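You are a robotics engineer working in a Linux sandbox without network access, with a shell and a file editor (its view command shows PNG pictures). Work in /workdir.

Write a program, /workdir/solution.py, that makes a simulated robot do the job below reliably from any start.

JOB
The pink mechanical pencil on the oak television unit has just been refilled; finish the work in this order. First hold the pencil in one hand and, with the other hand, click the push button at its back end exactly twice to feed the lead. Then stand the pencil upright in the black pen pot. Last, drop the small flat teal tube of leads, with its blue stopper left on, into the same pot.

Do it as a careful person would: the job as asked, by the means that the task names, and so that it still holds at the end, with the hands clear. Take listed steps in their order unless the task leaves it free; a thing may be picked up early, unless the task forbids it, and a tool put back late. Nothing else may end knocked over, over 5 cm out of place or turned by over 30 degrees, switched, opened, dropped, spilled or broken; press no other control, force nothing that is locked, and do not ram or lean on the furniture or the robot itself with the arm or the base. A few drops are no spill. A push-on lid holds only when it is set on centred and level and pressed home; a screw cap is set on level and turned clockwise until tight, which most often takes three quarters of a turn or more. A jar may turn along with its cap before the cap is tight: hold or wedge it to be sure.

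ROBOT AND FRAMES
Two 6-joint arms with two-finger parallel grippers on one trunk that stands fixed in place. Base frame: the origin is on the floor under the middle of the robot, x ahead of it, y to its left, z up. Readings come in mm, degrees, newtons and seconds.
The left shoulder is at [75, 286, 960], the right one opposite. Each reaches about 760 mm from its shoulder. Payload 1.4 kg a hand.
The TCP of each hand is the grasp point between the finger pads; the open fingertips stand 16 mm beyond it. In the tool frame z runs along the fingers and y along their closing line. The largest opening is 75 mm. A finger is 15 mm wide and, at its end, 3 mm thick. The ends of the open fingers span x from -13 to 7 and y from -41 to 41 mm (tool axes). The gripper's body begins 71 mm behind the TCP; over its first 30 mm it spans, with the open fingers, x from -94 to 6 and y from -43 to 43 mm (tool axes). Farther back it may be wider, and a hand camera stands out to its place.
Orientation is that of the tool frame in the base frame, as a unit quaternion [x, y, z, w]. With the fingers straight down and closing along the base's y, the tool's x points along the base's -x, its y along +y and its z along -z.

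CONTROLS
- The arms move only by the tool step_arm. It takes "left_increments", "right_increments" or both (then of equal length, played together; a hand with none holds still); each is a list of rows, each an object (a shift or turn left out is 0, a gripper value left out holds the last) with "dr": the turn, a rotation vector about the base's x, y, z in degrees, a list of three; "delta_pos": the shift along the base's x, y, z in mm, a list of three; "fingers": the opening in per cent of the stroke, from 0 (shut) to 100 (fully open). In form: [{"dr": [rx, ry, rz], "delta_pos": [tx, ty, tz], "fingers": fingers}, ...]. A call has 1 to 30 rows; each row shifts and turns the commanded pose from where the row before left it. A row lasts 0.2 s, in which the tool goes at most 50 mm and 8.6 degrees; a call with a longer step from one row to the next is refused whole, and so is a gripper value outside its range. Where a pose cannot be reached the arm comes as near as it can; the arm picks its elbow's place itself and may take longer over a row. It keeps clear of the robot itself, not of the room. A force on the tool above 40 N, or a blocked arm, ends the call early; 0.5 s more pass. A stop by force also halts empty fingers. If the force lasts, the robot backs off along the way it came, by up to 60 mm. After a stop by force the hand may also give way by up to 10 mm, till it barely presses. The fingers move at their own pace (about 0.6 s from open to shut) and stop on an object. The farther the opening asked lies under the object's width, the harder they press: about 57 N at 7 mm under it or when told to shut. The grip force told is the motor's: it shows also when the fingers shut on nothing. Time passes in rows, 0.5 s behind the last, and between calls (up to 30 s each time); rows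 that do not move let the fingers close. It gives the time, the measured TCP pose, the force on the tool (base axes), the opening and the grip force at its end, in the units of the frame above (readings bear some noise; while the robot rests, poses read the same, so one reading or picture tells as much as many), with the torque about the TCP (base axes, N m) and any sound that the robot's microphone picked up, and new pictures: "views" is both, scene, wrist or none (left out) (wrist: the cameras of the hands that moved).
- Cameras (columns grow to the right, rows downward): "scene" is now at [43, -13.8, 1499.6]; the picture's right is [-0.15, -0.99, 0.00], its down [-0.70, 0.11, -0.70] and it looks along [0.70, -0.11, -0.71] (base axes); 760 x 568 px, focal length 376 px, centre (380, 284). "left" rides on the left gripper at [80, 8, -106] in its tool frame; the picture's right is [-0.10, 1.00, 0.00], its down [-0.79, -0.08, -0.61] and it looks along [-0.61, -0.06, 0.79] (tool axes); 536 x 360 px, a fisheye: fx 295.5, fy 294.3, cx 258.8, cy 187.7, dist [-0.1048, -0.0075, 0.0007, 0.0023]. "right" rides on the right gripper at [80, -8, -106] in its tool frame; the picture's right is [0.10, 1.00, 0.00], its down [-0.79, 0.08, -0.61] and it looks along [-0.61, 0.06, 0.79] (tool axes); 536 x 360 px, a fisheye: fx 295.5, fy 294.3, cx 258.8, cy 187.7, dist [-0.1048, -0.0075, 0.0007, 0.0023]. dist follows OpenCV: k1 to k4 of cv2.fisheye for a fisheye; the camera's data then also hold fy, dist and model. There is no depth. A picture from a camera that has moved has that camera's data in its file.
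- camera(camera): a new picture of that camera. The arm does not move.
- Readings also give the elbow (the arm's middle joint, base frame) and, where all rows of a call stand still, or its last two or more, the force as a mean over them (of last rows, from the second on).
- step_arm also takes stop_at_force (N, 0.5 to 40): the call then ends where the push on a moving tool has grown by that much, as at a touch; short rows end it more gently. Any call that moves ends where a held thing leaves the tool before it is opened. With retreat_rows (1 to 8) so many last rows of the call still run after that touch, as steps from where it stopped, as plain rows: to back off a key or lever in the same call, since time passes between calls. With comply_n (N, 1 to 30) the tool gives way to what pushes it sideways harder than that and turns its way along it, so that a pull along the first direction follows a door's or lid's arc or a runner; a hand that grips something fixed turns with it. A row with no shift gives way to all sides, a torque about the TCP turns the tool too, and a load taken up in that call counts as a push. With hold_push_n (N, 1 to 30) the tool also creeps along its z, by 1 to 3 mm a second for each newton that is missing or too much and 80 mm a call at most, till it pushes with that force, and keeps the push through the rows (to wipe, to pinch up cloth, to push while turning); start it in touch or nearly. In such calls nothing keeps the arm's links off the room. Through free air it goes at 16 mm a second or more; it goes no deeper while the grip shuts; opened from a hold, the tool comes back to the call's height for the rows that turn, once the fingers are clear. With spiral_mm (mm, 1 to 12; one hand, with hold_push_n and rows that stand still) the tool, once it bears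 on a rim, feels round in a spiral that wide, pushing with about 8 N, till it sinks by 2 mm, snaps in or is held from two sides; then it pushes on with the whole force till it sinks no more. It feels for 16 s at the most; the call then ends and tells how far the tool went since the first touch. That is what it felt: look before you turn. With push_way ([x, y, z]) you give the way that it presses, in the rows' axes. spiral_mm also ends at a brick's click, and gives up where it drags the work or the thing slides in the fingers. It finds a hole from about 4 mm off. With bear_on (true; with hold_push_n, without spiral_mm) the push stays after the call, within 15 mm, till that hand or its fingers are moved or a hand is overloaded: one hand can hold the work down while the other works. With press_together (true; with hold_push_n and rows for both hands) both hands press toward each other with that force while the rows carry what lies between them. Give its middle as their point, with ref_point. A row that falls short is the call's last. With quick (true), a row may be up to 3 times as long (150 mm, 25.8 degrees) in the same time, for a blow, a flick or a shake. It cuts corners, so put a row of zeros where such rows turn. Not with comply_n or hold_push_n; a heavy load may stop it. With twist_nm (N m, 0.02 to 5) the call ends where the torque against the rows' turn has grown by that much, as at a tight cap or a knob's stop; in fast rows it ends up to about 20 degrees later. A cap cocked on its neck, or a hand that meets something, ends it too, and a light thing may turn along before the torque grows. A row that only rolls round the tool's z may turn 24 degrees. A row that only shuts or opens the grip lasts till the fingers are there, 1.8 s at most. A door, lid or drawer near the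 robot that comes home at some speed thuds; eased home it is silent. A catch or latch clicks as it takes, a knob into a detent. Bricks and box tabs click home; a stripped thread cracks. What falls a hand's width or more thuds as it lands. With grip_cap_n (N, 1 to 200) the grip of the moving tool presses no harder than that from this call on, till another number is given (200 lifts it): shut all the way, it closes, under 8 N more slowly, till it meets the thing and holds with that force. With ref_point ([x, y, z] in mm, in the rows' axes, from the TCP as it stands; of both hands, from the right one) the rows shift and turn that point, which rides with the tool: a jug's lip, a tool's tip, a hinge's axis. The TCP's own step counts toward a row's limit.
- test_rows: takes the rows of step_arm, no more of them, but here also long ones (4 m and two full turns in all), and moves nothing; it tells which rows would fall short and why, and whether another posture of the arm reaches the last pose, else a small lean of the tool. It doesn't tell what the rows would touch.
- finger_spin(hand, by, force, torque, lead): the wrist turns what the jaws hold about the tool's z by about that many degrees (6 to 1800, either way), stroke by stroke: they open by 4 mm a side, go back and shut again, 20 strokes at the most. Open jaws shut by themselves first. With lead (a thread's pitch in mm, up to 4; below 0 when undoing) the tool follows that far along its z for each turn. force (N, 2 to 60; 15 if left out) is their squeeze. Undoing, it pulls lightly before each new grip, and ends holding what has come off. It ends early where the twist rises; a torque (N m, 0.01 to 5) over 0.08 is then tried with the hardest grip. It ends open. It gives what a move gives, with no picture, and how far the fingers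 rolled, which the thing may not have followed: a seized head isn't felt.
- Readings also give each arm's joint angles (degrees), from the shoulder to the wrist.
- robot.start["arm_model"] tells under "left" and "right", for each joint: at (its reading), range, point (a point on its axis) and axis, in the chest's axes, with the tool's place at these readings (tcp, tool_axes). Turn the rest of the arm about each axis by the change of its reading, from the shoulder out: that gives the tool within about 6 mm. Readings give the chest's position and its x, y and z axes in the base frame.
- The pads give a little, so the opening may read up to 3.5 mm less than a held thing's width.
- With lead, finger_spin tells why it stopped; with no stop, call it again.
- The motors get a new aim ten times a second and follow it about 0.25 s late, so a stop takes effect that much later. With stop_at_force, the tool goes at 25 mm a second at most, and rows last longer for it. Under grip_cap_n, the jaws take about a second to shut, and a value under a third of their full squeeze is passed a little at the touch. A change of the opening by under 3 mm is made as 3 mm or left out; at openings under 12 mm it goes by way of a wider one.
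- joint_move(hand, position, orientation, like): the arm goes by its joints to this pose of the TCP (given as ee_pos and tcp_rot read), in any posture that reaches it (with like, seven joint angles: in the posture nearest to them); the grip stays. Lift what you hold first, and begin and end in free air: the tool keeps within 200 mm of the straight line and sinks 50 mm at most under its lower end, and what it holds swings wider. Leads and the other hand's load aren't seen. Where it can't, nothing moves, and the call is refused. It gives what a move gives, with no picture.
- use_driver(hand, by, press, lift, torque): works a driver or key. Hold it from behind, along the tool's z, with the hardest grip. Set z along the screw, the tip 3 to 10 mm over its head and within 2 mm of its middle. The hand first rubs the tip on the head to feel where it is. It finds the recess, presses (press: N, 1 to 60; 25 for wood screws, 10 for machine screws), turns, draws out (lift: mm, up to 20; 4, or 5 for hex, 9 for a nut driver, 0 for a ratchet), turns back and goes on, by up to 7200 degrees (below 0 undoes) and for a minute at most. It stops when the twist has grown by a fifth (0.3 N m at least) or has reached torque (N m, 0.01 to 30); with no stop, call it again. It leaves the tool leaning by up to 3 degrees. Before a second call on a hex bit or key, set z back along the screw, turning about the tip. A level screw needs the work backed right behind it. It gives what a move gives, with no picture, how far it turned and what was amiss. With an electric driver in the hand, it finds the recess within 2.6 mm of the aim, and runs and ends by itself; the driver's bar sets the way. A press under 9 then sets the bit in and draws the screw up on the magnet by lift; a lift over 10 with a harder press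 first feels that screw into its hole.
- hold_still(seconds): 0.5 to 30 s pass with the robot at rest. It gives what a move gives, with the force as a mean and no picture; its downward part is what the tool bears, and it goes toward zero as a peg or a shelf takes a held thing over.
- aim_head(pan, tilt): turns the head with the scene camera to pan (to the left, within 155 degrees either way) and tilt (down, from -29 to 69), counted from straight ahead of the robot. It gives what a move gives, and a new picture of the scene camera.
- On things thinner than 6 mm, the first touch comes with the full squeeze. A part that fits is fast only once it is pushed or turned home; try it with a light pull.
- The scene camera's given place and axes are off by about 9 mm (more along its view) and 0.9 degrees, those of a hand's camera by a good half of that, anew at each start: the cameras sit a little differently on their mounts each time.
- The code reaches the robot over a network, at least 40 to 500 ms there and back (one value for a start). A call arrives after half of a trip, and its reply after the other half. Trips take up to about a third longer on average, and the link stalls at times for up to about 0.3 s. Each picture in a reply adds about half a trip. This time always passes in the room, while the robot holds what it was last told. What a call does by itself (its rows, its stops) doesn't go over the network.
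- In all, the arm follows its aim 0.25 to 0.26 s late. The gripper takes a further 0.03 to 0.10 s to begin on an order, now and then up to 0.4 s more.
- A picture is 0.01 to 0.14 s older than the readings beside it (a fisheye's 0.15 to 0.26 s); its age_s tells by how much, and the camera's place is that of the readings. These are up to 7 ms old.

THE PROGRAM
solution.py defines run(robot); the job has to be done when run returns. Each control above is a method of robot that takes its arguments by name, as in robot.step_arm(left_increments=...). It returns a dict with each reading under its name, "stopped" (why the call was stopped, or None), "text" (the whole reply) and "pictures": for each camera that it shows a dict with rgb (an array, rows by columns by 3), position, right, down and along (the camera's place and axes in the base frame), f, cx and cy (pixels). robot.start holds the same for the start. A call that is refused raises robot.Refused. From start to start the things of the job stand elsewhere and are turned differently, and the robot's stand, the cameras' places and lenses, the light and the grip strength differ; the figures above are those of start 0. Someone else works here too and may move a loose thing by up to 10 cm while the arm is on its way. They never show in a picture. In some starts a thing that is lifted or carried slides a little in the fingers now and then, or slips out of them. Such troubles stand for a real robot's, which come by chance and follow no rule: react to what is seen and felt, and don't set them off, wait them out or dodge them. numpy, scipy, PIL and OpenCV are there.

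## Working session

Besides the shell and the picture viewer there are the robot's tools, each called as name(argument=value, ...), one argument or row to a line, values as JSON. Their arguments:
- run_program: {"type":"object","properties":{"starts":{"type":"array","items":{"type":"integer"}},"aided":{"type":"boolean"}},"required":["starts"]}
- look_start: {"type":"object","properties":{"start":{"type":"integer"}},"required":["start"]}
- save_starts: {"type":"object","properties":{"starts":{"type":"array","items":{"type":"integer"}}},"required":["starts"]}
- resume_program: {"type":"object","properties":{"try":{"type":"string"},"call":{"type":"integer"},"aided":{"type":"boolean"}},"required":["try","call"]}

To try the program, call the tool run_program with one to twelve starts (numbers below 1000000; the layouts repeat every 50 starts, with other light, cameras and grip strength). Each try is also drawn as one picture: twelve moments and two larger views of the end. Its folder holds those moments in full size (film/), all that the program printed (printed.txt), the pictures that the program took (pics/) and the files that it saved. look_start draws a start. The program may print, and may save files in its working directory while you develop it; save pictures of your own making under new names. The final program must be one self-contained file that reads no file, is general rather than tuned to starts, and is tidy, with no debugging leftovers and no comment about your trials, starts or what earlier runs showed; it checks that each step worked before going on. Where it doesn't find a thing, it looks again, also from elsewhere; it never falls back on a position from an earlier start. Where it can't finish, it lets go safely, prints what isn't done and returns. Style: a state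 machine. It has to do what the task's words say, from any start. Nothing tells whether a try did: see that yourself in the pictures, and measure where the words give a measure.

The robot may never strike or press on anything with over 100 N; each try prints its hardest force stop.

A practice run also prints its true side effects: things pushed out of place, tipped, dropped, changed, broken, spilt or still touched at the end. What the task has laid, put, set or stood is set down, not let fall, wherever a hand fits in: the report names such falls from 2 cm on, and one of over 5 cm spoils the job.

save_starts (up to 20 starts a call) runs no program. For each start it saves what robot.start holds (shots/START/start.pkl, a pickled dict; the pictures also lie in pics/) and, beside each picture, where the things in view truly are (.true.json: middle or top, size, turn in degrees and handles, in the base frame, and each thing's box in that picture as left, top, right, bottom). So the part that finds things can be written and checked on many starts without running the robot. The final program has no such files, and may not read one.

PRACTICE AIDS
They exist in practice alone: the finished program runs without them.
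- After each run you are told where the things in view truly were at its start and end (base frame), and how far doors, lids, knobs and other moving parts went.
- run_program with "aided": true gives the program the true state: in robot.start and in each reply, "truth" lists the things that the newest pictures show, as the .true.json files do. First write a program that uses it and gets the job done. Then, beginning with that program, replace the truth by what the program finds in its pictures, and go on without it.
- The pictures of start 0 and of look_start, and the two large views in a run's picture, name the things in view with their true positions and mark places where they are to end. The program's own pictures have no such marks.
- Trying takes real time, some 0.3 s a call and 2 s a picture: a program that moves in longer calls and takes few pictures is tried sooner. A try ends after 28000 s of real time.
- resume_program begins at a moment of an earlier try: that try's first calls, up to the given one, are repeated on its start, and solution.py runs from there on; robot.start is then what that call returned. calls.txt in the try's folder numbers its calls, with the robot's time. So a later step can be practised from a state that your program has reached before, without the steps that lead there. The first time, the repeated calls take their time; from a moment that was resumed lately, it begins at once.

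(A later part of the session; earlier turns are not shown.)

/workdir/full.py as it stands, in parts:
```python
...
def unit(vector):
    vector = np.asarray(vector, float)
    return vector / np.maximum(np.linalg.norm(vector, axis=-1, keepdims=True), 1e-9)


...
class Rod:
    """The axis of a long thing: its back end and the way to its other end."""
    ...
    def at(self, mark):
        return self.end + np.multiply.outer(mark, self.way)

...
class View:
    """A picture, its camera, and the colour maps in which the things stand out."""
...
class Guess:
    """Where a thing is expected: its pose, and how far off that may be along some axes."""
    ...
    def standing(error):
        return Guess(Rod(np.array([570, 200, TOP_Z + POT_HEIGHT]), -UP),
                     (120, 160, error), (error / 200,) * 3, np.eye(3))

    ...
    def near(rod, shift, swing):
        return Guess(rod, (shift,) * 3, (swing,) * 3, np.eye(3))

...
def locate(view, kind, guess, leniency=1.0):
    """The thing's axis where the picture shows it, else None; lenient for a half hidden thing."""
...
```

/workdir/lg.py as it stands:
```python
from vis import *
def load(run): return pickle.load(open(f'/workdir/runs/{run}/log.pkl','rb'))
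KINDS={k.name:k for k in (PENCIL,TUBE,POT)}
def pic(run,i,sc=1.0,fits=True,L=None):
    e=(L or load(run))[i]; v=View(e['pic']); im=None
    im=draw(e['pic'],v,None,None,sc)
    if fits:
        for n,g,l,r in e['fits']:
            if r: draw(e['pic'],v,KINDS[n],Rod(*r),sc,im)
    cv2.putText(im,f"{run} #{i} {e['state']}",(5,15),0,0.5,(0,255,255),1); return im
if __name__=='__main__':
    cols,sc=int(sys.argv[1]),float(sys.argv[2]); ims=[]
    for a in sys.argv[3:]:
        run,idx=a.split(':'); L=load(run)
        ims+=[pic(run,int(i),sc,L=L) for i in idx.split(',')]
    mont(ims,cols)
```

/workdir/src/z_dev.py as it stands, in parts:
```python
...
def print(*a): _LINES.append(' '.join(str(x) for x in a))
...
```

run_program(
  starts=[616,618,619,621,622,623,625,626,627,628,630,631],
)

```text
start 616: the program ran to its end; ended at 276 s after 138 calls; force stops 0; side effects: none; picture: runs/040_start616/film.png
truly, at the start (base frame, mm): mechanical pencil middle [500.0, -111.0, 716.0], turned 0.0 degrees; pen pot middle [624.0, 244.0, 759.0], turned -65.0 degrees; lead tube middle [500.0, 64.0, 713.0], turned 0.0 degrees
truly, at the end (base frame, mm): mechanical pencil middle [629.0, 270.0, 774.0], turned -179.0 degrees; pink pencil button middle [629.0, 281.0, 841.0], slid to -0.0 (shut 0.0, open 3.0); pen pot middle [626.0, 244.0, 759.0], turned -65.0 degrees; lead tube middle [633.0, 252.0, 750.0], turned -127.0 degrees; pen middle [400.0, 800.0, 715.0], turned -90.0 degrees; pen middle [500.0, 800.0, 715.0], turned -90.0 degrees; top grey drawer middle [471.0, 690.0, 549.0], slid to 0.0 (shut 0.0, open 400.0); lead tube cap middle [626.0, 234.0, 722.0], turned -127.0 degrees
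truly, parts that move: top grey drawer slides from 0 (shut) to 400 (open) mm: 0 at the start, 0 to 0 on the way, 0 at the end; pink pencil button slides from 0 (shut) to 3 (open) mm: -0 at the start, -0 to 3 on the way, -0 at the end; wood door turns from 0 (shut) to 100 (open) degrees: 0 at the start, 0 to 0 on the way, 0 at the end
The job is done.

start 618: the program ran to its end; ended at 292 s after 132 calls; force stops 0; side effects: none; picture: runs/040_start618/film.png
truly, at the start (base frame, mm): mechanical pencil middle [500.0, -111.0, 716.0], turned 0.0 degrees; pen pot middle [573.0, 266.0, 759.0], turned 40.0 degrees; lead tube middle [500.0, 64.0, 713.0], turned 0.0 degrees
truly, at the end (base frame, mm): mechanical pencil middle [581.0, 294.0, 773.0], turned 176.0 degrees; pink pencil button middle [582.0, 309.0, 839.0], slid to -0.0 (shut 0.0, open 3.0); pen pot middle [580.0, 271.0, 759.0], turned 41.0 degrees; lead tube middle [582.0, 270.0, 734.0], turned -87.0 degrees; lead tube cap middle [551.0, 268.0, 719.0], turned -87.0 degrees; pen middle [400.0, 800.0, 715.0], turned -90.0 degrees; pen middle [500.0, 800.0, 715.0], turned -90.0 degrees; top grey drawer middle [471.0, 690.0, 549.0], slid to 0.0 (shut 0.0, open 400.0)
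truly, parts that move: top grey drawer slides from 0 (shut) to 400 (open) mm: 0 at the start, 0 to 0 on the way, 0 at the end; pink pencil button slides from 0 (shut) to 3 (open) mm: -0 at the start, -0 to 3 on the way, -0 at the end; wood door turns from 0 (shut) to 100 (open) degrees: 0 at the start, 0 to 0 on the way, 0 at the end
The job is done.

start 619: the program ran to its end; ended at 286 s after 139 calls; force stops 0; side effects: none; picture: runs/040_start619/film.png
truly, at the start (base frame, mm): mechanical pencil middle [550.0, -61.0, 716.0], turned 0.0 degrees; pen pot middle [645.0, 209.0, 759.0], turned 137.0 degrees; lead tube middle [550.0, 114.0, 713.0], turned 0.0 degrees
truly, at the end (base frame, mm): mechanical pencil middle [657.0, 234.0, 774.0], turned 159.0 degrees; pink pencil button middle [663.0, 244.0, 841.0], slid to -0.0 (shut 0.0, open 3.0); pen pot middle [647.0, 212.0, 759.0], turned 136.0 degrees; lead tube middle [649.0, 212.0, 734.0], turned -100.0 degrees; lead tube cap middle [618.0, 217.0, 719.0], turned -100.0 degrees; pen middle [550.0, 850.0, 715.0], turned -90.0 degrees; top grey drawer middle [521.0, 740.0, 549.0], slid to 0.0 (shut 0.0, open 400.0)
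truly, parts that move: top grey drawer slides from 0 (shut) to 400 (open) mm: 0 at the start, 0 to 0 on the way, 0 at the end; pink pencil button slides from 0 (shut) to 3 (open) mm: -0 at the start, -0 to 3 on the way, -0 at the end; wood door turns from 0 (shut) to 100 (open) degrees: 0 at the start, 0 to 0 on the way, 0 at the end
The job is done.

start 621: the program ran to its end; ended at 272 s after 135 calls; force stops 0; side effects: none; picture: runs/040_start621/film.png
truly, at the start (base frame, mm): mechanical pencil middle [500.0, -161.0, 716.0], turned 0.0 degrees; pen pot middle [619.0, 160.0, 759.0], turned -30.0 degrees; lead tube middle [500.0, 14.0, 713.0], turned 0.0 degrees
truly, at the end (base frame, mm): mechanical pencil middle [627.0, 185.0, 774.0], turned -164.0 degrees; pink pencil button middle [630.0, 198.0, 840.0], slid to -0.0 (shut 0.0, open 3.0); pen pot middle [625.0, 161.0, 759.0], turned -29.0 degrees; lead tube middle [637.0, 151.0, 749.0], turned -100.0 degrees; pen middle [400.0, 750.0, 715.0], turned -90.0 degrees; pen middle [500.0, 750.0, 715.0], turned -90.0 degrees; top grey drawer middle [471.0, 640.0, 549.0], slid to 0.0 (shut 0.0, open 400.0); eraser middle [550.0, 880.0, 716.0], turned -75.0 degrees; lead tube cap middle [619.0, 153.0, 721.0], turned -100.0 degrees
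truly, parts that move: top grey drawer slides from 0 (shut) to 400 (open) mm: 0 at the start, 0 to 0 on the way, 0 at the end; pink pencil button slides from 0 (shut) to 3 (open) mm: -0 at the start, -0 to 3 on the way, -0 at the end; wood door turns from 0 (shut) to 100 (open) degrees: 0 at the start, 0 to 0 on the way, 0 at the end
The job is done.

start 622: the program ran to its end; ended at 307 s after 140 calls; force stops 0; side effects: none; picture: runs/040_start622/film.png
truly, at the start (base frame, mm): mechanical pencil middle [500.0, -61.0, 716.0], turned 0.0 degrees; pen pot middle [657.0, 284.0, 759.0], turned 32.0 degrees; lead tube middle [500.0, 114.0, 713.0], turned 0.0 degrees
truly, at the end (base frame, mm): mechanical pencil middle [660.0, 314.0, 773.0], turned -177.0 degrees; pink pencil button middle [658.0, 331.0, 839.0], slid to -0.0 (shut 0.0, open 3.0); pen pot middle [659.0, 292.0, 759.0], turned 28.0 degrees; lead tube middle [660.0, 290.0, 733.0], turned -107.0 degrees; lead tube cap middle [630.0, 299.0, 719.0], turned -107.0 degrees; pen middle [500.0, 850.0, 715.0], turned -90.0 degrees; top grey drawer middle [471.0, 740.0, 549.0], slid to 0.0 (shut 0.0, open 400.0)
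truly, parts that move: top grey drawer slides from 0 (shut) to 400 (open) mm: 0 at the start, 0 to 0 on the way, 0 at the end; pink pencil button slides from 0 (shut) to 3 (open) mm: -0 at the start, -0 to 3 on the way, -0 at the end; wood door turns from 0 (shut) to 100 (open) degrees: 0 at the start, 0 to 0 on the way, 0 at the end
The job is done.

start 623: the program ran to its end; ended at 281 s after 129 calls; force stops 0; side effects: none; picture: runs/040_start623/film.png
truly, at the start (base frame, mm): mechanical pencil middle [550.0, -111.0, 716.0], turned 0.0 degrees; pen pot middle [651.0, 250.0, 759.0], turned -129.0 degrees; lead tube middle [550.0, 64.0, 713.0], turned 0.0 degrees
truly, at the end (base frame, mm): mechanical pencil middle [661.0, 276.0, 774.0], turned -179.0 degrees; pink pencil button middle [666.0, 285.0, 841.0], slid to -0.0 (shut 0.0, open 3.0); pen pot middle [655.0, 251.0, 759.0], turned -130.0 degrees; lead tube middle [671.0, 247.0, 750.0], turned -80.0 degrees; pen middle [450.0, 800.0, 715.0], turned -90.0 degrees; pen middle [550.0, 800.0, 715.0], turned -90.0 degrees; lead tube cap middle [654.0, 244.0, 720.0], turned -80.0 degrees; top grey drawer middle [521.0, 690.0, 549.0], slid to 0.0 (shut 0.0, open 400.0)
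truly, parts that move: top grey drawer slides from 0 (shut) to 400 (open) mm: 0 at the start, 0 to 0 on the way, 0 at the end; pink pencil button slides from 0 (shut) to 3 (open) mm: -0 at the start, -0 to 2.9 on the way, -0 at the end; wood door turns from 0 (shut) to 100 (open) degrees: 0 at the start, 0 to 0 on the way, 0 at the end
The job is done.

start 625: the program ran to its end; ended at 318 s after 148 calls; force stops 0; side effects: none; picture: runs/040_start625/film.png
truly, at the start (base frame, mm): mechanical pencil middle [500.0, -111.0, 716.0], turned 0.0 degrees; pen pot middle [578.0, 215.0, 759.0], turned -71.0 degrees; lead tube middle [500.0, 64.0, 713.0], turned 0.0 degrees
truly, at the end (base frame, mm): mechanical pencil middle [572.0, 192.0, 773.0], turned 163.0 degrees; pink pencil button middle [566.0, 179.0, 840.0], slid to -0.0 (shut 0.0, open 3.0); pen pot middle [578.0, 215.0, 759.0], turned -74.0 degrees; lead tube middle [576.0, 218.0, 731.0], turned 91.0 degrees; pen middle [400.0, 800.0, 715.0], turned -90.0 degrees; pen middle [500.0, 800.0, 715.0], turned -90.0 degrees; lead tube cap middle [607.0, 219.0, 744.0], turned 91.0 degrees; top grey drawer middle [471.0, 690.0, 549.0], slid to 0.0 (shut 0.0, open 400.0)
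truly, parts that move: top grey drawer slides from 0 (shut) to 400 (open) mm: 0 at the start, 0 to 0 on the way, 0 at the end; pink pencil button slides from 0 (shut) to 3 (open) mm: -0 at the start, -0 to 3 on the way, -0 at the end; wood door turns from 0 (shut) to 100 (open) degrees: 0 at the start, 0 to 0 on the way, 0 at the end
The job is done.

start 626: the program ran to its end; ended at 270 s after 135 calls; force stops 0; side effects: none; picture: runs/040_start626/film.png
truly, at the start (base frame, mm): mechanical pencil middle [500.0, -111.0, 716.0], turned 0.0 degrees; pen pot middle [625.0, 171.0, 759.0], turned 9.0 degrees; lead tube middle [500.0, 64.0, 713.0], turned 0.0 degrees
truly, at the end (base frame, mm): mechanical pencil middle [635.0, 196.0, 774.0], turned 175.0 degrees; pink pencil button middle [637.0, 206.0, 841.0], slid to -0.0 (shut 0.0, open 3.0); pen pot middle [629.0, 171.0, 759.0], turned 9.0 degrees; lead tube middle [631.0, 168.0, 732.0], turned -96.0 degrees; pen middle [400.0, 800.0, 715.0], turned -90.0 degrees; pen middle [500.0, 800.0, 715.0], turned -90.0 degrees; top grey drawer middle [471.0, 690.0, 549.0], slid to 0.0 (shut 0.0, open 400.0); lead tube cap middle [599.0, 171.0, 719.0], turned -96.0 degrees
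truly, parts that move: top grey drawer slides from 0 (shut) to 400 (open) mm: 0 at the start, 0 to 0 on the way, 0 at the end; pink pencil button slides from 0 (shut) to 3 (open) mm: -0 at the start, -0 to 3 on the way, -0 at the end; wood door turns from 0 (shut) to 100 (open) degrees: 0 at the start, 0 to 0 on the way, 0 at the end
The job is done.

start 627: the program ran to its end; ended at 294 s after 134 calls; force stops 0; side effects: none; picture: runs/040_start627/film.png
truly, at the start (base frame, mm): mechanical pencil middle [450.0, -61.0, 716.0], turned 0.0 degrees; pen pot middle [493.0, 247.0, 759.0], turned 127.0 degrees; lead tube middle [450.0, 114.0, 713.0], turned 0.0 degrees; lead tube cap middle [450.0, 80.0, 713.0], turned 0.0 degrees
truly, at the end (base frame, mm): mechanical pencil middle [510.0, 272.0, 774.0], turned -180.0 degrees; pink pencil button middle [517.0, 284.0, 840.0], slid to -0.0 (shut 0.0, open 3.0); pen pot middle [502.0, 249.0, 759.0], turned 130.0 degrees; lead tube middle [501.0, 251.0, 731.0], turned 55.0 degrees; lead tube cap middle [528.0, 234.0, 745.0], turned 55.0 degrees; top grey drawer middle [421.0, 740.0, 549.0], slid to 0.0 (shut 0.0, open 400.0)
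truly, parts that move: top grey drawer slides from 0 (shut) to 400 (open) mm: 0 at the start, 0 to 0 on the way, 0 at the end; pink pencil button slides from 0 (shut) to 3 (open) mm: -0 at the start, -0 to 3 on the way, -0 at the end; wood door turns from 0 (shut) to 100 (open) degrees: 0 at the start, 0 to 0 on the way, 0 at the end
The job is done.

start 628: the program ran to its end; ended at 253 s after 130 calls; force stops 0; side effects: none; picture: runs/040_start628/film.png
truly, at the start (base frame, mm): mechanical pencil middle [500.0, -61.0, 716.0], turned 0.0 degrees; pen pot middle [633.0, 241.0, 759.0], turned 93.0 degrees; lead tube middle [500.0, 114.0, 713.0], turned 0.0 degrees
truly, at the end (base frame, mm): mechanical pencil middle [638.0, 250.0, 764.0], turned -147.0 degrees; pen pot middle [635.0, 242.0, 759.0], turned 92.0 degrees; lead tube middle [638.0, 234.0, 738.0], turned -82.0 degrees; pencil cap middle [600.0, 260.0, 824.0], turned -147.0 degrees; lead tube cap middle [609.0, 230.0, 720.0], turned -82.0 degrees; pen middle [500.0, 850.0, 715.0], turned -90.0 degrees; top grey drawer middle [471.0, 740.0, 549.0], slid to 0.0 (shut 0.0, open 400.0)
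truly, parts that move: top grey drawer slides from 0 (shut) to 400 (open) mm: 0 at the start, 0 to 0 on the way, 0 at the end; pink pencil button slides from 0 (shut) to 3 (open) mm: -0 at the start, -0 to 3 on the way, -0 at the end; wood door turns from 0 (shut) to 100 (open) degrees: 0 at the start, 0 to 0 on the way, 0 at the end
The job is done.

start 630: the program ran to its end; ended at 292 s after 132 calls; force stops 0; side effects: none; picture: runs/040_start630/film.png
truly, at the start (base frame, mm): mechanical pencil middle [500.0, -61.0, 716.0], turned 0.0 degrees; pen pot middle [528.0, 231.0, 759.0], turned 89.0 degrees; lead tube middle [500.0, 114.0, 713.0], turned 0.0 degrees
truly, at the end (base frame, mm): mechanical pencil middle [540.0, 257.0, 774.0], turned 168.0 degrees; pink pencil button middle [543.0, 269.0, 841.0], slid to -0.0 (shut 0.0, open 3.0); pen pot middle [534.0, 233.0, 759.0], turned 87.0 degrees; lead tube middle [533.0, 230.0, 731.0], turned 40.0 degrees; lead tube cap middle [513.0, 254.0, 745.0], turned 40.0 degrees; top grey drawer middle [471.0, 740.0, 549.0], slid to 0.0 (shut 0.0, open 400.0)
truly, parts that move: top grey drawer slides from 0 (shut) to 400 (open) mm: 0 at the start, 0 to 0 on the way, 0 at the end; pink pencil button slides from 0 (shut) to 3 (open) mm: -0 at the start, -0 to 3 on the way, -0 at the end; wood door turns from 0 (shut) to 100 (open) degrees: 0 at the start, 0 to 0 on the way, 0 at the end
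The job is done.

start 631: the program ran to its end; ended at 265 s after 131 calls; force stops 0; side effects: none; picture: runs/040_start631/film.png
truly, at the start (base frame, mm): mechanical pencil middle [550.0, -161.0, 716.0], turned 0.0 degrees; pen pot middle [619.0, 155.0, 759.0], turned 80.0 degrees; lead tube middle [550.0, 14.0, 713.0], turned 0.0 degrees
truly, at the end (base frame, mm): mechanical pencil middle [635.0, 181.0, 773.0], turned 164.0 degrees; pink pencil button middle [643.0, 195.0, 839.0], slid to -0.0 (shut 0.0, open 3.0); pen pot middle [624.0, 162.0, 759.0], turned 79.0 degrees; lead tube middle [626.0, 162.0, 734.0], turned -95.0 degrees; pen middle [450.0, 750.0, 715.0], turned -90.0 degrees; pen middle [550.0, 750.0, 715.0], turned -90.0 degrees; top grey drawer middle [521.0, 640.0, 549.0], slid to 0.0 (shut 0.0, open 400.0); lead tube cap middle [595.0, 166.0, 719.0], turned -95.0 degrees; eraser middle [600.0, 880.0, 716.0], turned -75.0 degrees
truly, parts that move: top grey drawer slides from 0 (shut) to 400 (open) mm: 0 at the start, 0 to 0 on the way, 0 at the end; pink pencil button slides from 0 (shut) to 3 (open) mm: -0 at the start, -0 to 3 on the way, -0 at the end; wood door turns from 0 (shut) to 100 (open) degrees: 0 at the start, 0 to 0 on the way, 0 at the end
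The job is done.
```

run_program(
  starts=[732,733,735,736,737,738,739],
)

```text
start 732: the program ran to its end; ended at 273 s after 138 calls; force stops 0; side effects: none; picture: runs/041_start732/film.png
truly, at the start (base frame, mm): mechanical pencil middle [450.0, -111.0, 716.0], turned 0.0 degrees; pen pot middle [606.0, 157.0, 759.0], turned -101.0 degrees; lead tube middle [450.0, 64.0, 713.0], turned 0.0 degrees; lead tube cap middle [450.0, 30.0, 713.0], turned 0.0 degrees
truly, at the end (base frame, mm): mechanical pencil middle [613.0, 183.0, 774.0], turned 177.0 degrees; pink pencil button middle [613.0, 193.0, 841.0], slid to -0.0 (shut 0.0, open 3.0); pen pot middle [607.0, 157.0, 759.0], turned -101.0 degrees; lead tube middle [609.0, 160.0, 733.0], turned -89.0 degrees; pen middle [450.0, 800.0, 715.0], turned -90.0 degrees; top grey drawer middle [421.0, 690.0, 549.0], slid to 0.0 (shut 0.0, open 400.0); lead tube cap middle [577.0, 159.0, 719.0], turned -89.0 degrees
truly, parts that move: top grey drawer slides from 0 (shut) to 400 (open) mm: 0 at the start, 0 to 0 on the way, 0 at the end; pink pencil button slides from 0 (shut) to 3 (open) mm: -0 at the start, -0 to 3 on the way, -0 at the end; wood door turns from 0 (shut) to 100 (open) degrees: 0 at the start, 0 to 0 on the way, 0 at the end
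The job is done.

start 733: the program ran to its end; ended at 276 s after 132 calls; force stops 0; side effects: none; picture: runs/041_start733/film.png
truly, at the start (base frame, mm): mechanical pencil middle [550.0, -111.0, 716.0], turned 0.0 degrees; pen pot middle [659.0, 100.0, 759.0], turned -116.0 degrees; lead tube middle [550.0, 64.0, 713.0], turned 0.0 degrees
truly, at the end (base frame, mm): mechanical pencil middle [665.0, 98.0, 764.0], turned -4.0 degrees; pink pencil button middle [633.0, 74.0, 819.0], slid to -0.0 (shut 0.0, open 3.0); pen pot middle [661.0, 99.0, 759.0], turned -117.0 degrees; lead tube middle [670.0, 116.0, 748.0], turned -138.0 degrees; pen middle [450.0, 800.0, 715.0], turned -90.0 degrees; pen middle [550.0, 800.0, 715.0], turned -90.0 degrees; top grey drawer middle [521.0, 690.0, 549.0], slid to 0.0 (shut 0.0, open 400.0)
truly, parts that move: top grey drawer slides from 0 (shut) to 400 (open) mm: 0 at the start, 0 to 0 on the way, 0 at the end; pink pencil button slides from 0 (shut) to 3 (open) mm: -0 at the start, -0 to 3 on the way, -0 at the end; wood door turns from 0 (shut) to 100 (open) degrees: 0 at the start, 0 to 0 on the way, 0 at the end
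The job is done.

start 735: the program ran to its end; ended at 284 s after 130 calls; force stops 0; side effects: none; picture: runs/041_start735/film.png
truly, at the start (base frame, mm): mechanical pencil middle [500.0, -61.0, 716.0], turned 0.0 degrees; pen pot middle [596.0, 160.0, 759.0], turned -97.0 degrees; lead tube middle [500.0, 114.0, 713.0], turned 0.0 degrees
truly, at the end (base frame, mm): mechanical pencil middle [606.0, 188.0, 774.0], turned 169.0 degrees; pink pencil button middle [610.0, 201.0, 840.0], slid to -0.0 (shut 0.0, open 3.0); pen pot middle [598.0, 166.0, 759.0], turned -102.0 degrees; lead tube middle [596.0, 166.0, 732.0], turned 87.0 degrees; pen middle [500.0, 850.0, 715.0], turned -90.0 degrees; top grey drawer middle [471.0, 740.0, 549.0], slid to 0.0 (shut 0.0, open 400.0); lead tube cap middle [627.0, 163.0, 746.0], turned 87.0 degrees
truly, parts that move: top grey drawer slides from 0 (shut) to 400 (open) mm: 0 at the start, 0 to 0 on the way, 0 at the end; pink pencil button slides from 0 (shut) to 3 (open) mm: -0 at the start, -0 to 3 on the way, -0 at the end; wood door turns from 0 (shut) to 100 (open) degrees: 0 at the start, 0 to 0 on the way, 0 at the end
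The job is done.

start 736: the program ran to its end; ended at 282 s after 137 calls; force stops 0; side effects: none; picture: runs/041_start736/film.png
truly, at the start (base frame, mm): mechanical pencil middle [450.0, -161.0, 716.0], turned 0.0 degrees; pen pot middle [512.0, 204.0, 759.0], turned 91.0 degrees; lead tube middle [450.0, 14.0, 713.0], turned 0.0 degrees; lead tube cap middle [450.0, -20.0, 713.0], turned 0.0 degrees
truly, at the end (base frame, mm): mechanical pencil middle [525.0, 228.0, 774.0], turned 173.0 degrees; pink pencil button middle [527.0, 239.0, 841.0], slid to -0.0 (shut 0.0, open 3.0); pen pot middle [521.0, 203.0, 759.0], turned 93.0 degrees; lead tube middle [528.0, 212.0, 750.0], turned -128.0 degrees; pen middle [450.0, 750.0, 715.0], turned -90.0 degrees; top grey drawer middle [421.0, 640.0, 549.0], slid to 0.0 (shut 0.0, open 400.0); lead tube cap middle [521.0, 195.0, 722.0], turned -128.0 degrees; television middle [826.0, 637.0, 1012.0], turned -90.0 degrees
truly, parts that move: top grey drawer slides from 0 (shut) to 400 (open) mm: 0 at the start, 0 to 0 on the way, 0 at the end; pink pencil button slides from 0 (shut) to 3 (open) mm: -0 at the start, -0 to 3 on the way, -0 at the end; wood door turns from 0 (shut) to 100 (open) degrees: 0 at the start, 0 to 0 on the way, 0 at the end
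The job is done.

start 737: the program ran to its end; ended at 272 s after 130 calls; force stops 0; side effects: none; picture: runs/041_start737/film.png
truly, at the start (base frame, mm): mechanical pencil middle [450.0, -61.0, 716.0], turned 0.0 degrees; pen pot middle [477.0, 275.0, 759.0], turned 41.0 degrees; lead tube middle [450.0, 114.0, 713.0], turned 0.0 degrees; lead tube cap middle [450.0, 80.0, 713.0], turned 0.0 degrees
truly, at the end (base frame, mm): mechanical pencil middle [498.0, 298.0, 773.0], turned -179.0 degrees; pink pencil button middle [509.0, 309.0, 840.0], slid to -0.0 (shut 0.0, open 3.0); pen pot middle [492.0, 276.0, 759.0], turned 43.0 degrees; lead tube middle [490.0, 274.0, 732.0], turned 94.0 degrees; top grey drawer middle [421.0, 740.0, 549.0], slid to 0.0 (shut 0.0, open 400.0)
truly, parts that move: top grey drawer slides from 0 (shut) to 400 (open) mm: 0 at the start, 0 to 0 on the way, 0 at the end; pink pencil button slides from 0 (shut) to 3 (open) mm: -0 at the start, -0 to 3 on the way, -0 at the end; wood door turns from 0 (shut) to 100 (open) degrees: 0 at the start, 0 to 0 on the way, 0 at the end
The job is done.

start 738: the program ran to its end; ended at 375 s after 160 calls; force stops 0; side effects: none; picture: runs/041_start738/film.png
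truly, at the start (base frame, mm): mechanical pencil middle [450.0, -111.0, 716.0], turned 0.0 degrees; pen pot middle [547.0, 177.0, 759.0], turned -67.0 degrees; lead tube middle [450.0, 64.0, 713.0], turned 0.0 degrees
truly, at the end (base frame, mm): mechanical pencil middle [553.0, 205.0, 773.0], turned 176.0 degrees; pink pencil button middle [550.0, 220.0, 839.0], slid to -0.0 (shut 0.0, open 3.0); pen pot middle [552.0, 182.0, 759.0], turned -68.0 degrees; lead tube middle [550.0, 182.0, 732.0], turned 76.0 degrees; pencil cap middle [550.0, 221.0, 843.0], turned 176.0 degrees; pen middle [450.0, 800.0, 715.0], turned -90.0 degrees; pen middle [350.0, 800.0, 715.0], turned -90.0 degrees; top grey drawer middle [421.0, 690.0, 549.0], slid to 0.0 (shut 0.0, open 400.0); lead tube cap middle [580.0, 175.0, 746.0], turned 76.0 degrees
truly, parts that move: top grey drawer slides from 0 (shut) to 400 (open) mm: 0 at the start, 0 to 0 on the way, 0 at the end; pink pencil button slides from 0 (shut) to 3 (open) mm: -0 at the start, -0 to 3 on the way, -0 at the end; wood door turns from 0 (shut) to 100 (open) degrees: 0 at the start, 0 to 0 on the way, 0 at the end
Setback: the tube of leads has not dipped into the pot.
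Setback: the tube of leads has not dipped into the pot.
The job is done.

start 739: the program ran to its end; ended at 259 s after 134 calls; force stops 0; side effects: none; picture: runs/041_start739/film.png
truly, at the start (base frame, mm): mechanical pencil middle [550.0, -61.0, 716.0], turned 0.0 degrees; pen pot middle [619.0, 314.0, 759.0], turned -61.0 degrees; lead tube middle [550.0, 114.0, 713.0], turned 0.0 degrees
truly, at the end (base frame, mm): mechanical pencil middle [623.0, 342.0, 774.0], turned 176.0 degrees; pink pencil button middle [623.0, 352.0, 841.0], slid to -0.0 (shut 0.0, open 3.0); pen pot middle [623.0, 315.0, 759.0], turned -62.0 degrees; lead tube middle [625.0, 315.0, 733.0], turned -89.0 degrees; lead tube cap middle [594.0, 315.0, 719.0], turned -89.0 degrees; pen middle [550.0, 850.0, 715.0], turned -90.0 degrees; top grey drawer middle [521.0, 740.0, 549.0], slid to 0.0 (shut 0.0, open 400.0)
truly, parts that move: top grey drawer slides from 0 (shut) to 400 (open) mm: 0 at the start, 0 to 0 on the way, 0 at the end; pink pencil button slides from 0 (shut) to 3 (open) mm: -0 at the start, -0 to 3 on the way, -0 at the end; wood door turns from 0 (shut) to 100 (open) degrees: 0 at the start, 0 to 0 on the way, 0 at the end
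The job is done.
```

run_program(
  starts=[840,842,843,844,846,848,849],
)

```text
start 840: the program ran to its end; ended at 287 s after 142 calls; force stops 0; side effects: none; picture: runs/042_start840/film.png
truly, at the start (base frame, mm): mechanical pencil middle [550.0, -111.0, 716.0], turned 0.0 degrees; pen pot middle [703.0, 214.0, 759.0], turned 170.0 degrees; lead tube middle [550.0, 64.0, 713.0], turned 0.0 degrees
truly, at the end (base frame, mm): mechanical pencil middle [691.0, 232.0, 774.0], turned 153.0 degrees; pink pencil button middle [688.0, 243.0, 841.0], slid to -0.0 (shut 0.0, open 3.0); pen pot middle [705.0, 214.0, 759.0], turned 170.0 degrees; lead tube middle [717.0, 200.0, 751.0], turned -96.0 degrees; pen middle [450.0, 800.0, 715.0], turned -90.0 degrees; pen middle [550.0, 800.0, 715.0], turned -90.0 degrees; top grey drawer middle [521.0, 690.0, 549.0], slid to 0.0 (shut 0.0, open 400.0); lead tube cap middle [702.0, 200.0, 720.0], turned -96.0 degrees
truly, parts that move: top grey drawer slides from 0 (shut) to 400 (open) mm: 0 at the start, 0 to 0 on the way, 0 at the end; pink pencil button slides from 0 (shut) to 3 (open) mm: -0 at the start, -0 to 3 on the way, -0 at the end; wood door turns from 0 (shut) to 100 (open) degrees: 0 at the start, 0 to 0 on the way, 0 at the end
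The job is done.

start 842: the program ran to its end; ended at 278 s after 126 calls; force stops 0; side effects: none; picture: runs/042_start842/film.png
truly, at the start (base frame, mm): mechanical pencil middle [450.0, -111.0, 716.0], turned 0.0 degrees; pen pot middle [577.0, 178.0, 759.0], turned 40.0 degrees; lead tube middle [450.0, 64.0, 713.0], turned 0.0 degrees; lead tube cap middle [450.0, 30.0, 713.0], turned 0.0 degrees
truly, at the end (base frame, mm): mechanical pencil middle [590.0, 201.0, 774.0], turned -167.0 degrees; pink pencil button middle [599.0, 209.0, 841.0], slid to -0.0 (shut 0.0, open 3.0); pen pot middle [580.0, 178.0, 759.0], turned 40.0 degrees; lead tube middle [578.0, 179.0, 732.0], turned 62.0 degrees; pen middle [450.0, 800.0, 715.0], turned -90.0 degrees; top grey drawer middle [421.0, 690.0, 549.0], slid to 0.0 (shut 0.0, open 400.0); lead tube cap middle [605.0, 164.0, 746.0], turned 61.0 degrees
truly, parts that move: top grey drawer slides from 0 (shut) to 400 (open) mm: 0 at the start, 0 to 0 on the way, 0 at the end; pink pencil button slides from 0 (shut) to 3 (open) mm: -0 at the start, -0 to 3 on the way, -0 at the end; wood door turns from 0 (shut) to 100 (open) degrees: 0 at the start, 0 to 0 on the way, 0 at the end
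The job is done.

start 843: the program ran to its end; ended at 318 s after 140 calls; force stops 0; side effects: none; picture: runs/042_start843/film.png
truly, at the start (base frame, mm): mechanical pencil middle [500.0, -161.0, 716.0], turned 0.0 degrees; pen pot middle [582.0, 191.0, 759.0], turned 54.0 degrees; lead tube middle [500.0, 14.0, 713.0], turned 0.0 degrees
truly, at the end (base frame, mm): mechanical pencil middle [587.0, 219.0, 773.0], turned 165.0 degrees; pink pencil button middle [585.0, 233.0, 840.0], slid to -0.0 (shut 0.0, open 3.0); pen pot middle [583.0, 195.0, 759.0], turned 51.0 degrees; lead tube middle [585.0, 196.0, 734.0], turned -93.0 degrees; pen middle [400.0, 750.0, 715.0], turned -90.0 degrees; pen middle [500.0, 750.0, 715.0], turned -90.0 degrees; top grey drawer middle [471.0, 640.0, 549.0], slid to 0.0 (shut 0.0, open 400.0); lead tube cap middle [554.0, 198.0, 719.0], turned -93.0 degrees; eraser middle [550.0, 880.0, 716.0], turned -75.0 degrees
truly, parts that move: top grey drawer slides from 0 (shut) to 400 (open) mm: 0 at the start, 0 to 0 on the way, 0 at the end; pink pencil button slides from 0 (shut) to 3 (open) mm: -0 at the start, -0 to 3 on the way, -0 at the end; wood door turns from 0 (shut) to 100 (open) degrees: 0 at the start, 0 to 0 on the way, 0 at the end
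The job is done.

start 844: the program ran to its end; ended at 280 s after 137 calls; force stops 0; side effects: none; picture: runs/042_start844/film.png
truly, at the start (base frame, mm): mechanical pencil middle [550.0, -61.0, 716.0], turned 0.0 degrees; pen pot middle [592.0, 266.0, 759.0], turned 45.0 degrees; lead tube middle [550.0, 114.0, 713.0], turned 0.0 degrees
truly, at the end (base frame, mm): mechanical pencil middle [604.0, 294.0, 773.0], turned 160.0 degrees; pink pencil button middle [609.0, 308.0, 840.0], slid to -0.0 (shut 0.0, open 3.0); pen pot middle [601.0, 270.0, 759.0], turned 49.0 degrees; lead tube middle [602.0, 267.0, 731.0], turned 64.0 degrees; lead tube cap middle [573.0, 281.0, 744.0], turned 64.0 degrees; pen middle [550.0, 850.0, 715.0], turned -90.0 degrees; top grey drawer middle [521.0, 740.0, 549.0], slid to 0.0 (shut 0.0, open 400.0)
truly, parts that move: top grey drawer slides from 0 (shut) to 400 (open) mm: 0 at the start, 0 to 0 on the way, 0 at the end; pink pencil button slides from 0 (shut) to 3 (open) mm: -0 at the start, -0 to 3 on the way, -0 at the end; wood door turns from 0 (shut) to 100 (open) degrees: 0 at the start, 0 to 0 on the way, 0 at the end
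The job is done.

start 846: the program ran to its end; ended at 314 s after 129 calls; force stops 0; side effects: none; picture: runs/042_start846/film.png
truly, at the start (base frame, mm): mechanical pencil middle [500.0, -111.0, 716.0], turned 0.0 degrees; pen pot middle [580.0, 166.0, 759.0], turned 111.0 degrees; lead tube middle [500.0, 64.0, 713.0], turned 0.0 degrees
truly, at the end (base frame, mm): mechanical pencil middle [587.0, 194.0, 774.0], turned 168.0 degrees; pink pencil button middle [587.0, 206.0, 841.0], slid to -0.0 (shut 0.0, open 3.0); pen pot middle [582.0, 169.0, 759.0], turned 108.0 degrees; lead tube middle [583.0, 168.0, 731.0], turned 32.0 degrees; pen middle [500.0, 800.0, 715.0], turned -90.0 degrees; lead tube cap middle [566.0, 194.0, 745.0], turned 32.0 degrees; top grey drawer middle [471.0, 690.0, 549.0], slid to 0.0 (shut 0.0, open 400.0)
truly, parts that move: top grey drawer slides from 0 (shut) to 400 (open) mm: 0 at the start, 0 to 0 on the way, 0 at the end; pink pencil button slides from 0 (shut) to 3 (open) mm: -0 at the start, -0 to 3 on the way, -0 at the end; wood door turns from 0 (shut) to 100 (open) degrees: 0 at the start, 0 to 0 on the way, 0 at the end
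The job is done.

start 848: the program ran to its end; ended at 270 s after 141 calls; force stops 0; side effects: none; picture: runs/042_start848/film.png
truly, at the start (base frame, mm): mechanical pencil middle [500.0, -111.0, 716.0], turned 0.0 degrees; pen pot middle [647.0, 171.0, 759.0], turned 23.0 degrees; lead tube middle [500.0, 64.0, 713.0], turned 0.0 degrees
truly, at the end (base frame, mm): mechanical pencil middle [655.0, 201.0, 774.0], turned 175.0 degrees; pink pencil button middle [663.0, 212.0, 840.0], slid to -0.0 (shut 0.0, open 3.0); pen pot middle [650.0, 177.0, 759.0], turned 20.0 degrees; lead tube middle [652.0, 177.0, 734.0], turned -104.0 degrees; pen middle [400.0, 800.0, 715.0], turned -90.0 degrees; pen middle [500.0, 800.0, 715.0], turned -90.0 degrees; top grey drawer middle [471.0, 690.0, 549.0], slid to 0.0 (shut 0.0, open 400.0); lead tube cap middle [622.0, 184.0, 719.0], turned -104.0 degrees
truly, parts that move: top grey drawer slides from 0 (shut) to 400 (open) mm: 0 at the start, 0 to 0 on the way, 0 at the end; pink pencil button slides from 0 (shut) to 3 (open) mm: -0 at the start, -0 to 3 on the way, -0 at the end; wood door turns from 0 (shut) to 100 (open) degrees: 0 at the start, 0 to 0 on the way, 0 at the end
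The job is done.

start 849: the program ran to its end; ended at 329 s after 141 calls; force stops 0; side effects: none; picture: runs/042_start849/film.png
truly, at the start (base frame, mm): mechanical pencil middle [500.0, -111.0, 716.0], turned 0.0 degrees; pen pot middle [518.0, 244.0, 759.0], turned 153.0 degrees; lead tube middle [500.0, 64.0, 713.0], turned 0.0 degrees
truly, at the end (base frame, mm): mechanical pencil middle [524.0, 272.0, 774.0], turned 154.0 degrees; pink pencil button middle [525.0, 285.0, 840.0], slid to -0.0 (shut 0.0, open 3.0); pen pot middle [523.0, 248.0, 759.0], turned 154.0 degrees; lead tube middle [524.0, 244.0, 732.0], turned -101.0 degrees; lead tube cap middle [493.0, 250.0, 719.0], turned -101.0 degrees; pen middle [400.0, 800.0, 715.0], turned -90.0 degrees; pen middle [500.0, 800.0, 715.0], turned -90.0 degrees; top grey drawer middle [471.0, 690.0, 549.0], slid to 0.0 (shut 0.0, open 400.0)
truly, parts that move: top grey drawer slides from 0 (shut) to 400 (open) mm: 0 at the start, 0 to 0 on the way, 0 at the end; pink pencil button slides from 0 (shut) to 3 (open) mm: -0 at the start, -0 to 3 on the way, -0 at the end; wood door turns from 0 (shut) to 100 (open) degrees: 0 at the start, 0 to 0 on the way, 0 at the end
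The job is done.
```

```bash
cd /workdir && ls runs/041_start738/pics/*_left.png | tail -13 | xargs -n1 basename | tr '\n' ' '; python3 - <<'P'
import cv2,glob,numpy as np
def tile(p,t):
    im=cv2.imread(p); im=np.clip(im.astype(float)*1.5,0,255).astype(np.uint8); cv2.putText(im,t,(5,18),0,0.6,(0,255,255),1); return im
ps=sorted(glob.glob('runs/041_start738/pics/*_left.png'))[-10:-1]
ims=[cv2.resize(tile(p,p.split('/')[-1]),None,fx=0.8,fy=0.8) for p in ps]
cv2.imwrite('v/a.png',np.vstack([np.hstack(ims[i:i+3]) for i in (0,3,6)]))
ims=[]
for run in ('038_start508','038_start541','041_start733','041_start737'):
    p=sorted(glob.glob(f'runs/{run}/pics/*_left.png'))[-1]
    im=cv2.imread(p)[0:200,170:370]; im=cv2.resize(np.clip(im.astype(float)*1.5,0,255).astype(np.uint8),None,fx=1.6,fy=1.6,interpolation=cv2.INTER_CUBIC); cv2.putText(im,run,(5,18),0,0.6,(0,255,255),1); ims.append(im)
cv2.imwrite('v/b.png',np.hstack(ims))
P
```

```text
125_left.png 129_left.png 141_left.png 143_left.png 146_left.png 149_left.png 160_left.png 162_left.png 165_left.png 176_left.png 178_left.png 184_left.png 191_left.png 
```

View /workdir/v/a.png

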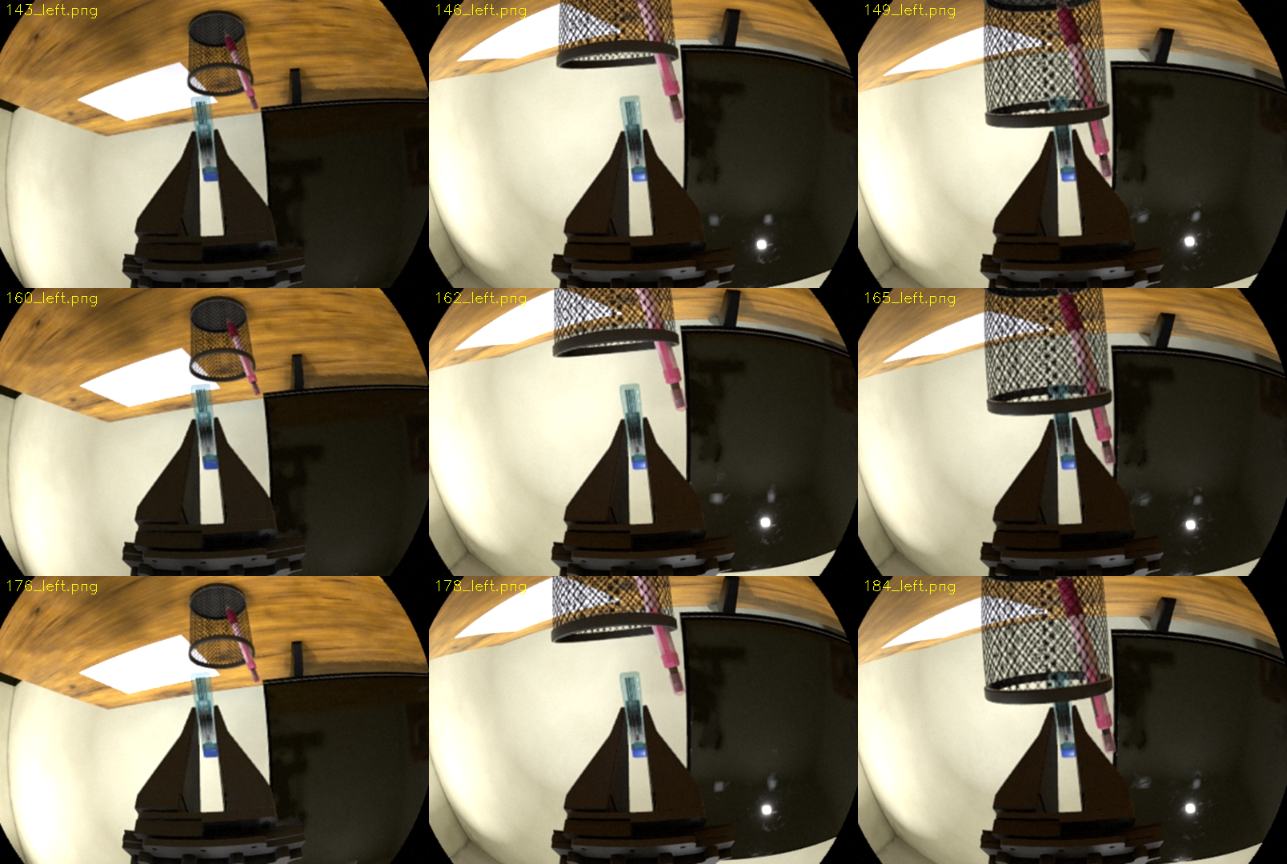

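View /workdir/v/b.png

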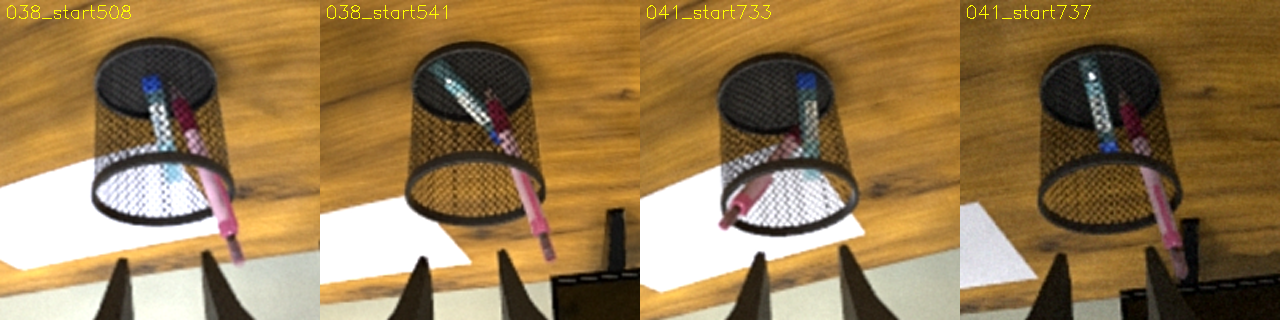

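```bash
cd /workdir && cat > t25.py <<'P'
import sys,json,glob,numpy as np,cv2
import importlib.util
sp=importlib.util.spec_from_file_location('fin','/workdir/full.py'); F=importlib.util.module_from_spec(sp); sys.modules['fin']=F; sp.loader.exec_module(F)
np.set_printoptions(precision=2,suppress=True)
def load(p):
    d=json.load(open(p[:-4]+'.json')); d['rgb']=cv2.imread(p)[...,::-1].copy(); return d
run='041_start738'
for a,b in ((143,149),(160,165),(176,184)):
    va,vb=[F.View(load(f'/workdir/runs/{run}/pics/{n}_left.png')) for n in (a,b)]
    s=F.locate(va,F.POT,F.Guess.standing(12)); print(a,s.end,s.way,F.locate.last[0].max())
    r=F.locate(vb,F.POT,F.Guess.near(s,12,0.04),leniency=2.5); print(b,None if r is None else (r.end,r.way),np.sort(F.locate.last[0])[::-1]); 
    for m,p in zip(*F.locate.last): print('    ',round(m,3),p[:3]-49*F.unit(p[3:]))
    t=F.locate(vb,F.TUBE,F.Guess.near(F.Rod(s.end+np.array([0,0,60.]),-F.UP),20,0.3),leniency=1.4); print('   tube',None if t is None else t.at(75),'cam',vb.camera.place)
P
python3 t25.py; cat t22.py; python3 t22.py 035 036 037 2>&1 | tail -60 | cut -c1-150
```

```text
143 [559.5  193.39 779.69] [-0.06  0.05 -1.  ] 0.6261171639174494
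149 (array([589.34, 171.61, 789.  ]), array([-0.11,  0.02, -0.99])) [0.3  0.26 0.23 0.23 0.2  0.19]
     0.233 [554.02 192.91 787.9 ]
     0.265 [573.11 179.76 792.35]
     0.202 [552.61 180.4  788.  ]
     0.191 [586.35 187.19 788.57]
     0.226 [550.26 193.94 786.05]
     0.305 [589.34 171.61 789.  ]
   tube [545.   195.35 775.38] cam [426.2 226.9 782.5]
160 [558.94 191.44 779.97] [-0.07  0.05 -1.  ] 0.6211149064062432
165 (array([585.01, 175.63, 788.93]), array([-0.12, -0.01, -0.99])) [0.28 0.25 0.24 0.23 0.19 0.15]
     0.252 [575.78 178.08 788.37]
     0.234 [552.2  193.04 787.44]
     0.284 [585.01 175.63 788.93]
     0.193 [550.37 179.31 787.47]
     0.238 [563.53 186.03 787.73]
     0.15 [561.06 186.8  766.77]
   tube [548.38 193.87 775.71] cam [427.  225.5 780.3]
176 [558.4  191.09 780.45] [-0.07  0.05 -1.  ] 0.6234222590445633
184 (array([575.48, 177.67, 789.07]), array([-0.09,  0.05, -0.99])) [0.25 0.25 0.25 0.25 0.25 0.15]
     0.249 [575.48 177.67 789.07]
     0.249 [555.33 190.25 786.92]
     0.247 [591.04 172.71 789.57]
     0.249 [575.39 177.68 789.04]
     0.146 [563.62 185.97 760.76]
     0.249 [575.44 177.68 789.06]
   tube [550.32 193.15 776.35] cam [430.6 224.6 777.9]
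from lg import *
import glob,os
np.set_printoptions(precision=0,suppress=True)
R={'stand_pencil':[],'drop_tube':[]}
for d in sorted(g for a in sys.argv[1:] for g in glob.glob(f'runs/{a}*')):
    L=load(os.path.basename(d)); prev=None; held=None
    for i,e in enumerate(L):
        for n,g,l,r in e['fits']:
            if l==1.4 and r: held=Rod(*r).into(Pose(*e['tool'])); K=KINDS[n]
            if n=='pen pot' and l==2.5 and r:
                ends=held.out_of(Pose(*e['tool'])).at(np.array([0,K.length])); low=ends[ends[:,2].argmin()]-r[0]
                R[e['state']].append((d[-3:],r[0]-g[0],low))
for k,v in R.items():
    D=np.array([x[1] for x in v]); W=np.array([x[2] for x in v]); print(k,len(v),'shift mean',D.mean(0),'sd',D.std(0),'| low end mean',W.mean(0),'sd',W.std(0))
    print('  shift',np.sort(np.hypot(*D[:,:2].T))[-10:],'radial',np.sort(np.hypot(*W[:,:2].T))[-10:],'z',np.sort(W[:,2])[[0,1,-3,-2,-1]])
stand_pencil 24 shift mean [2. 1. 1.] sd [2. 5. 4.] | low end mean [ -2.   2. -13.] sd [2. 6. 4.]
  shift [ 6.  6.  6.  7.  7.  8.  9.  9. 10. 13.] radial [ 7.  7.  7.  7.  8.  8.  9.  9. 14. 16.] z [-23. -19.  -8.  -8.  -4.]
drop_tube 27 shift mean [ 3. -2.  0.] sd [6. 6. 3.] | low end mean [ -6.   1. -12.] sd [6. 6. 4.]
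  shift [ 8.  9.  9. 11. 11. 12. 12. 15. 17. 20.] radial [10. 11. 11. 11. 12. 14. 17. 18. 19. 21.] z [-20. -19.  -7.  -4.  -2.]
```

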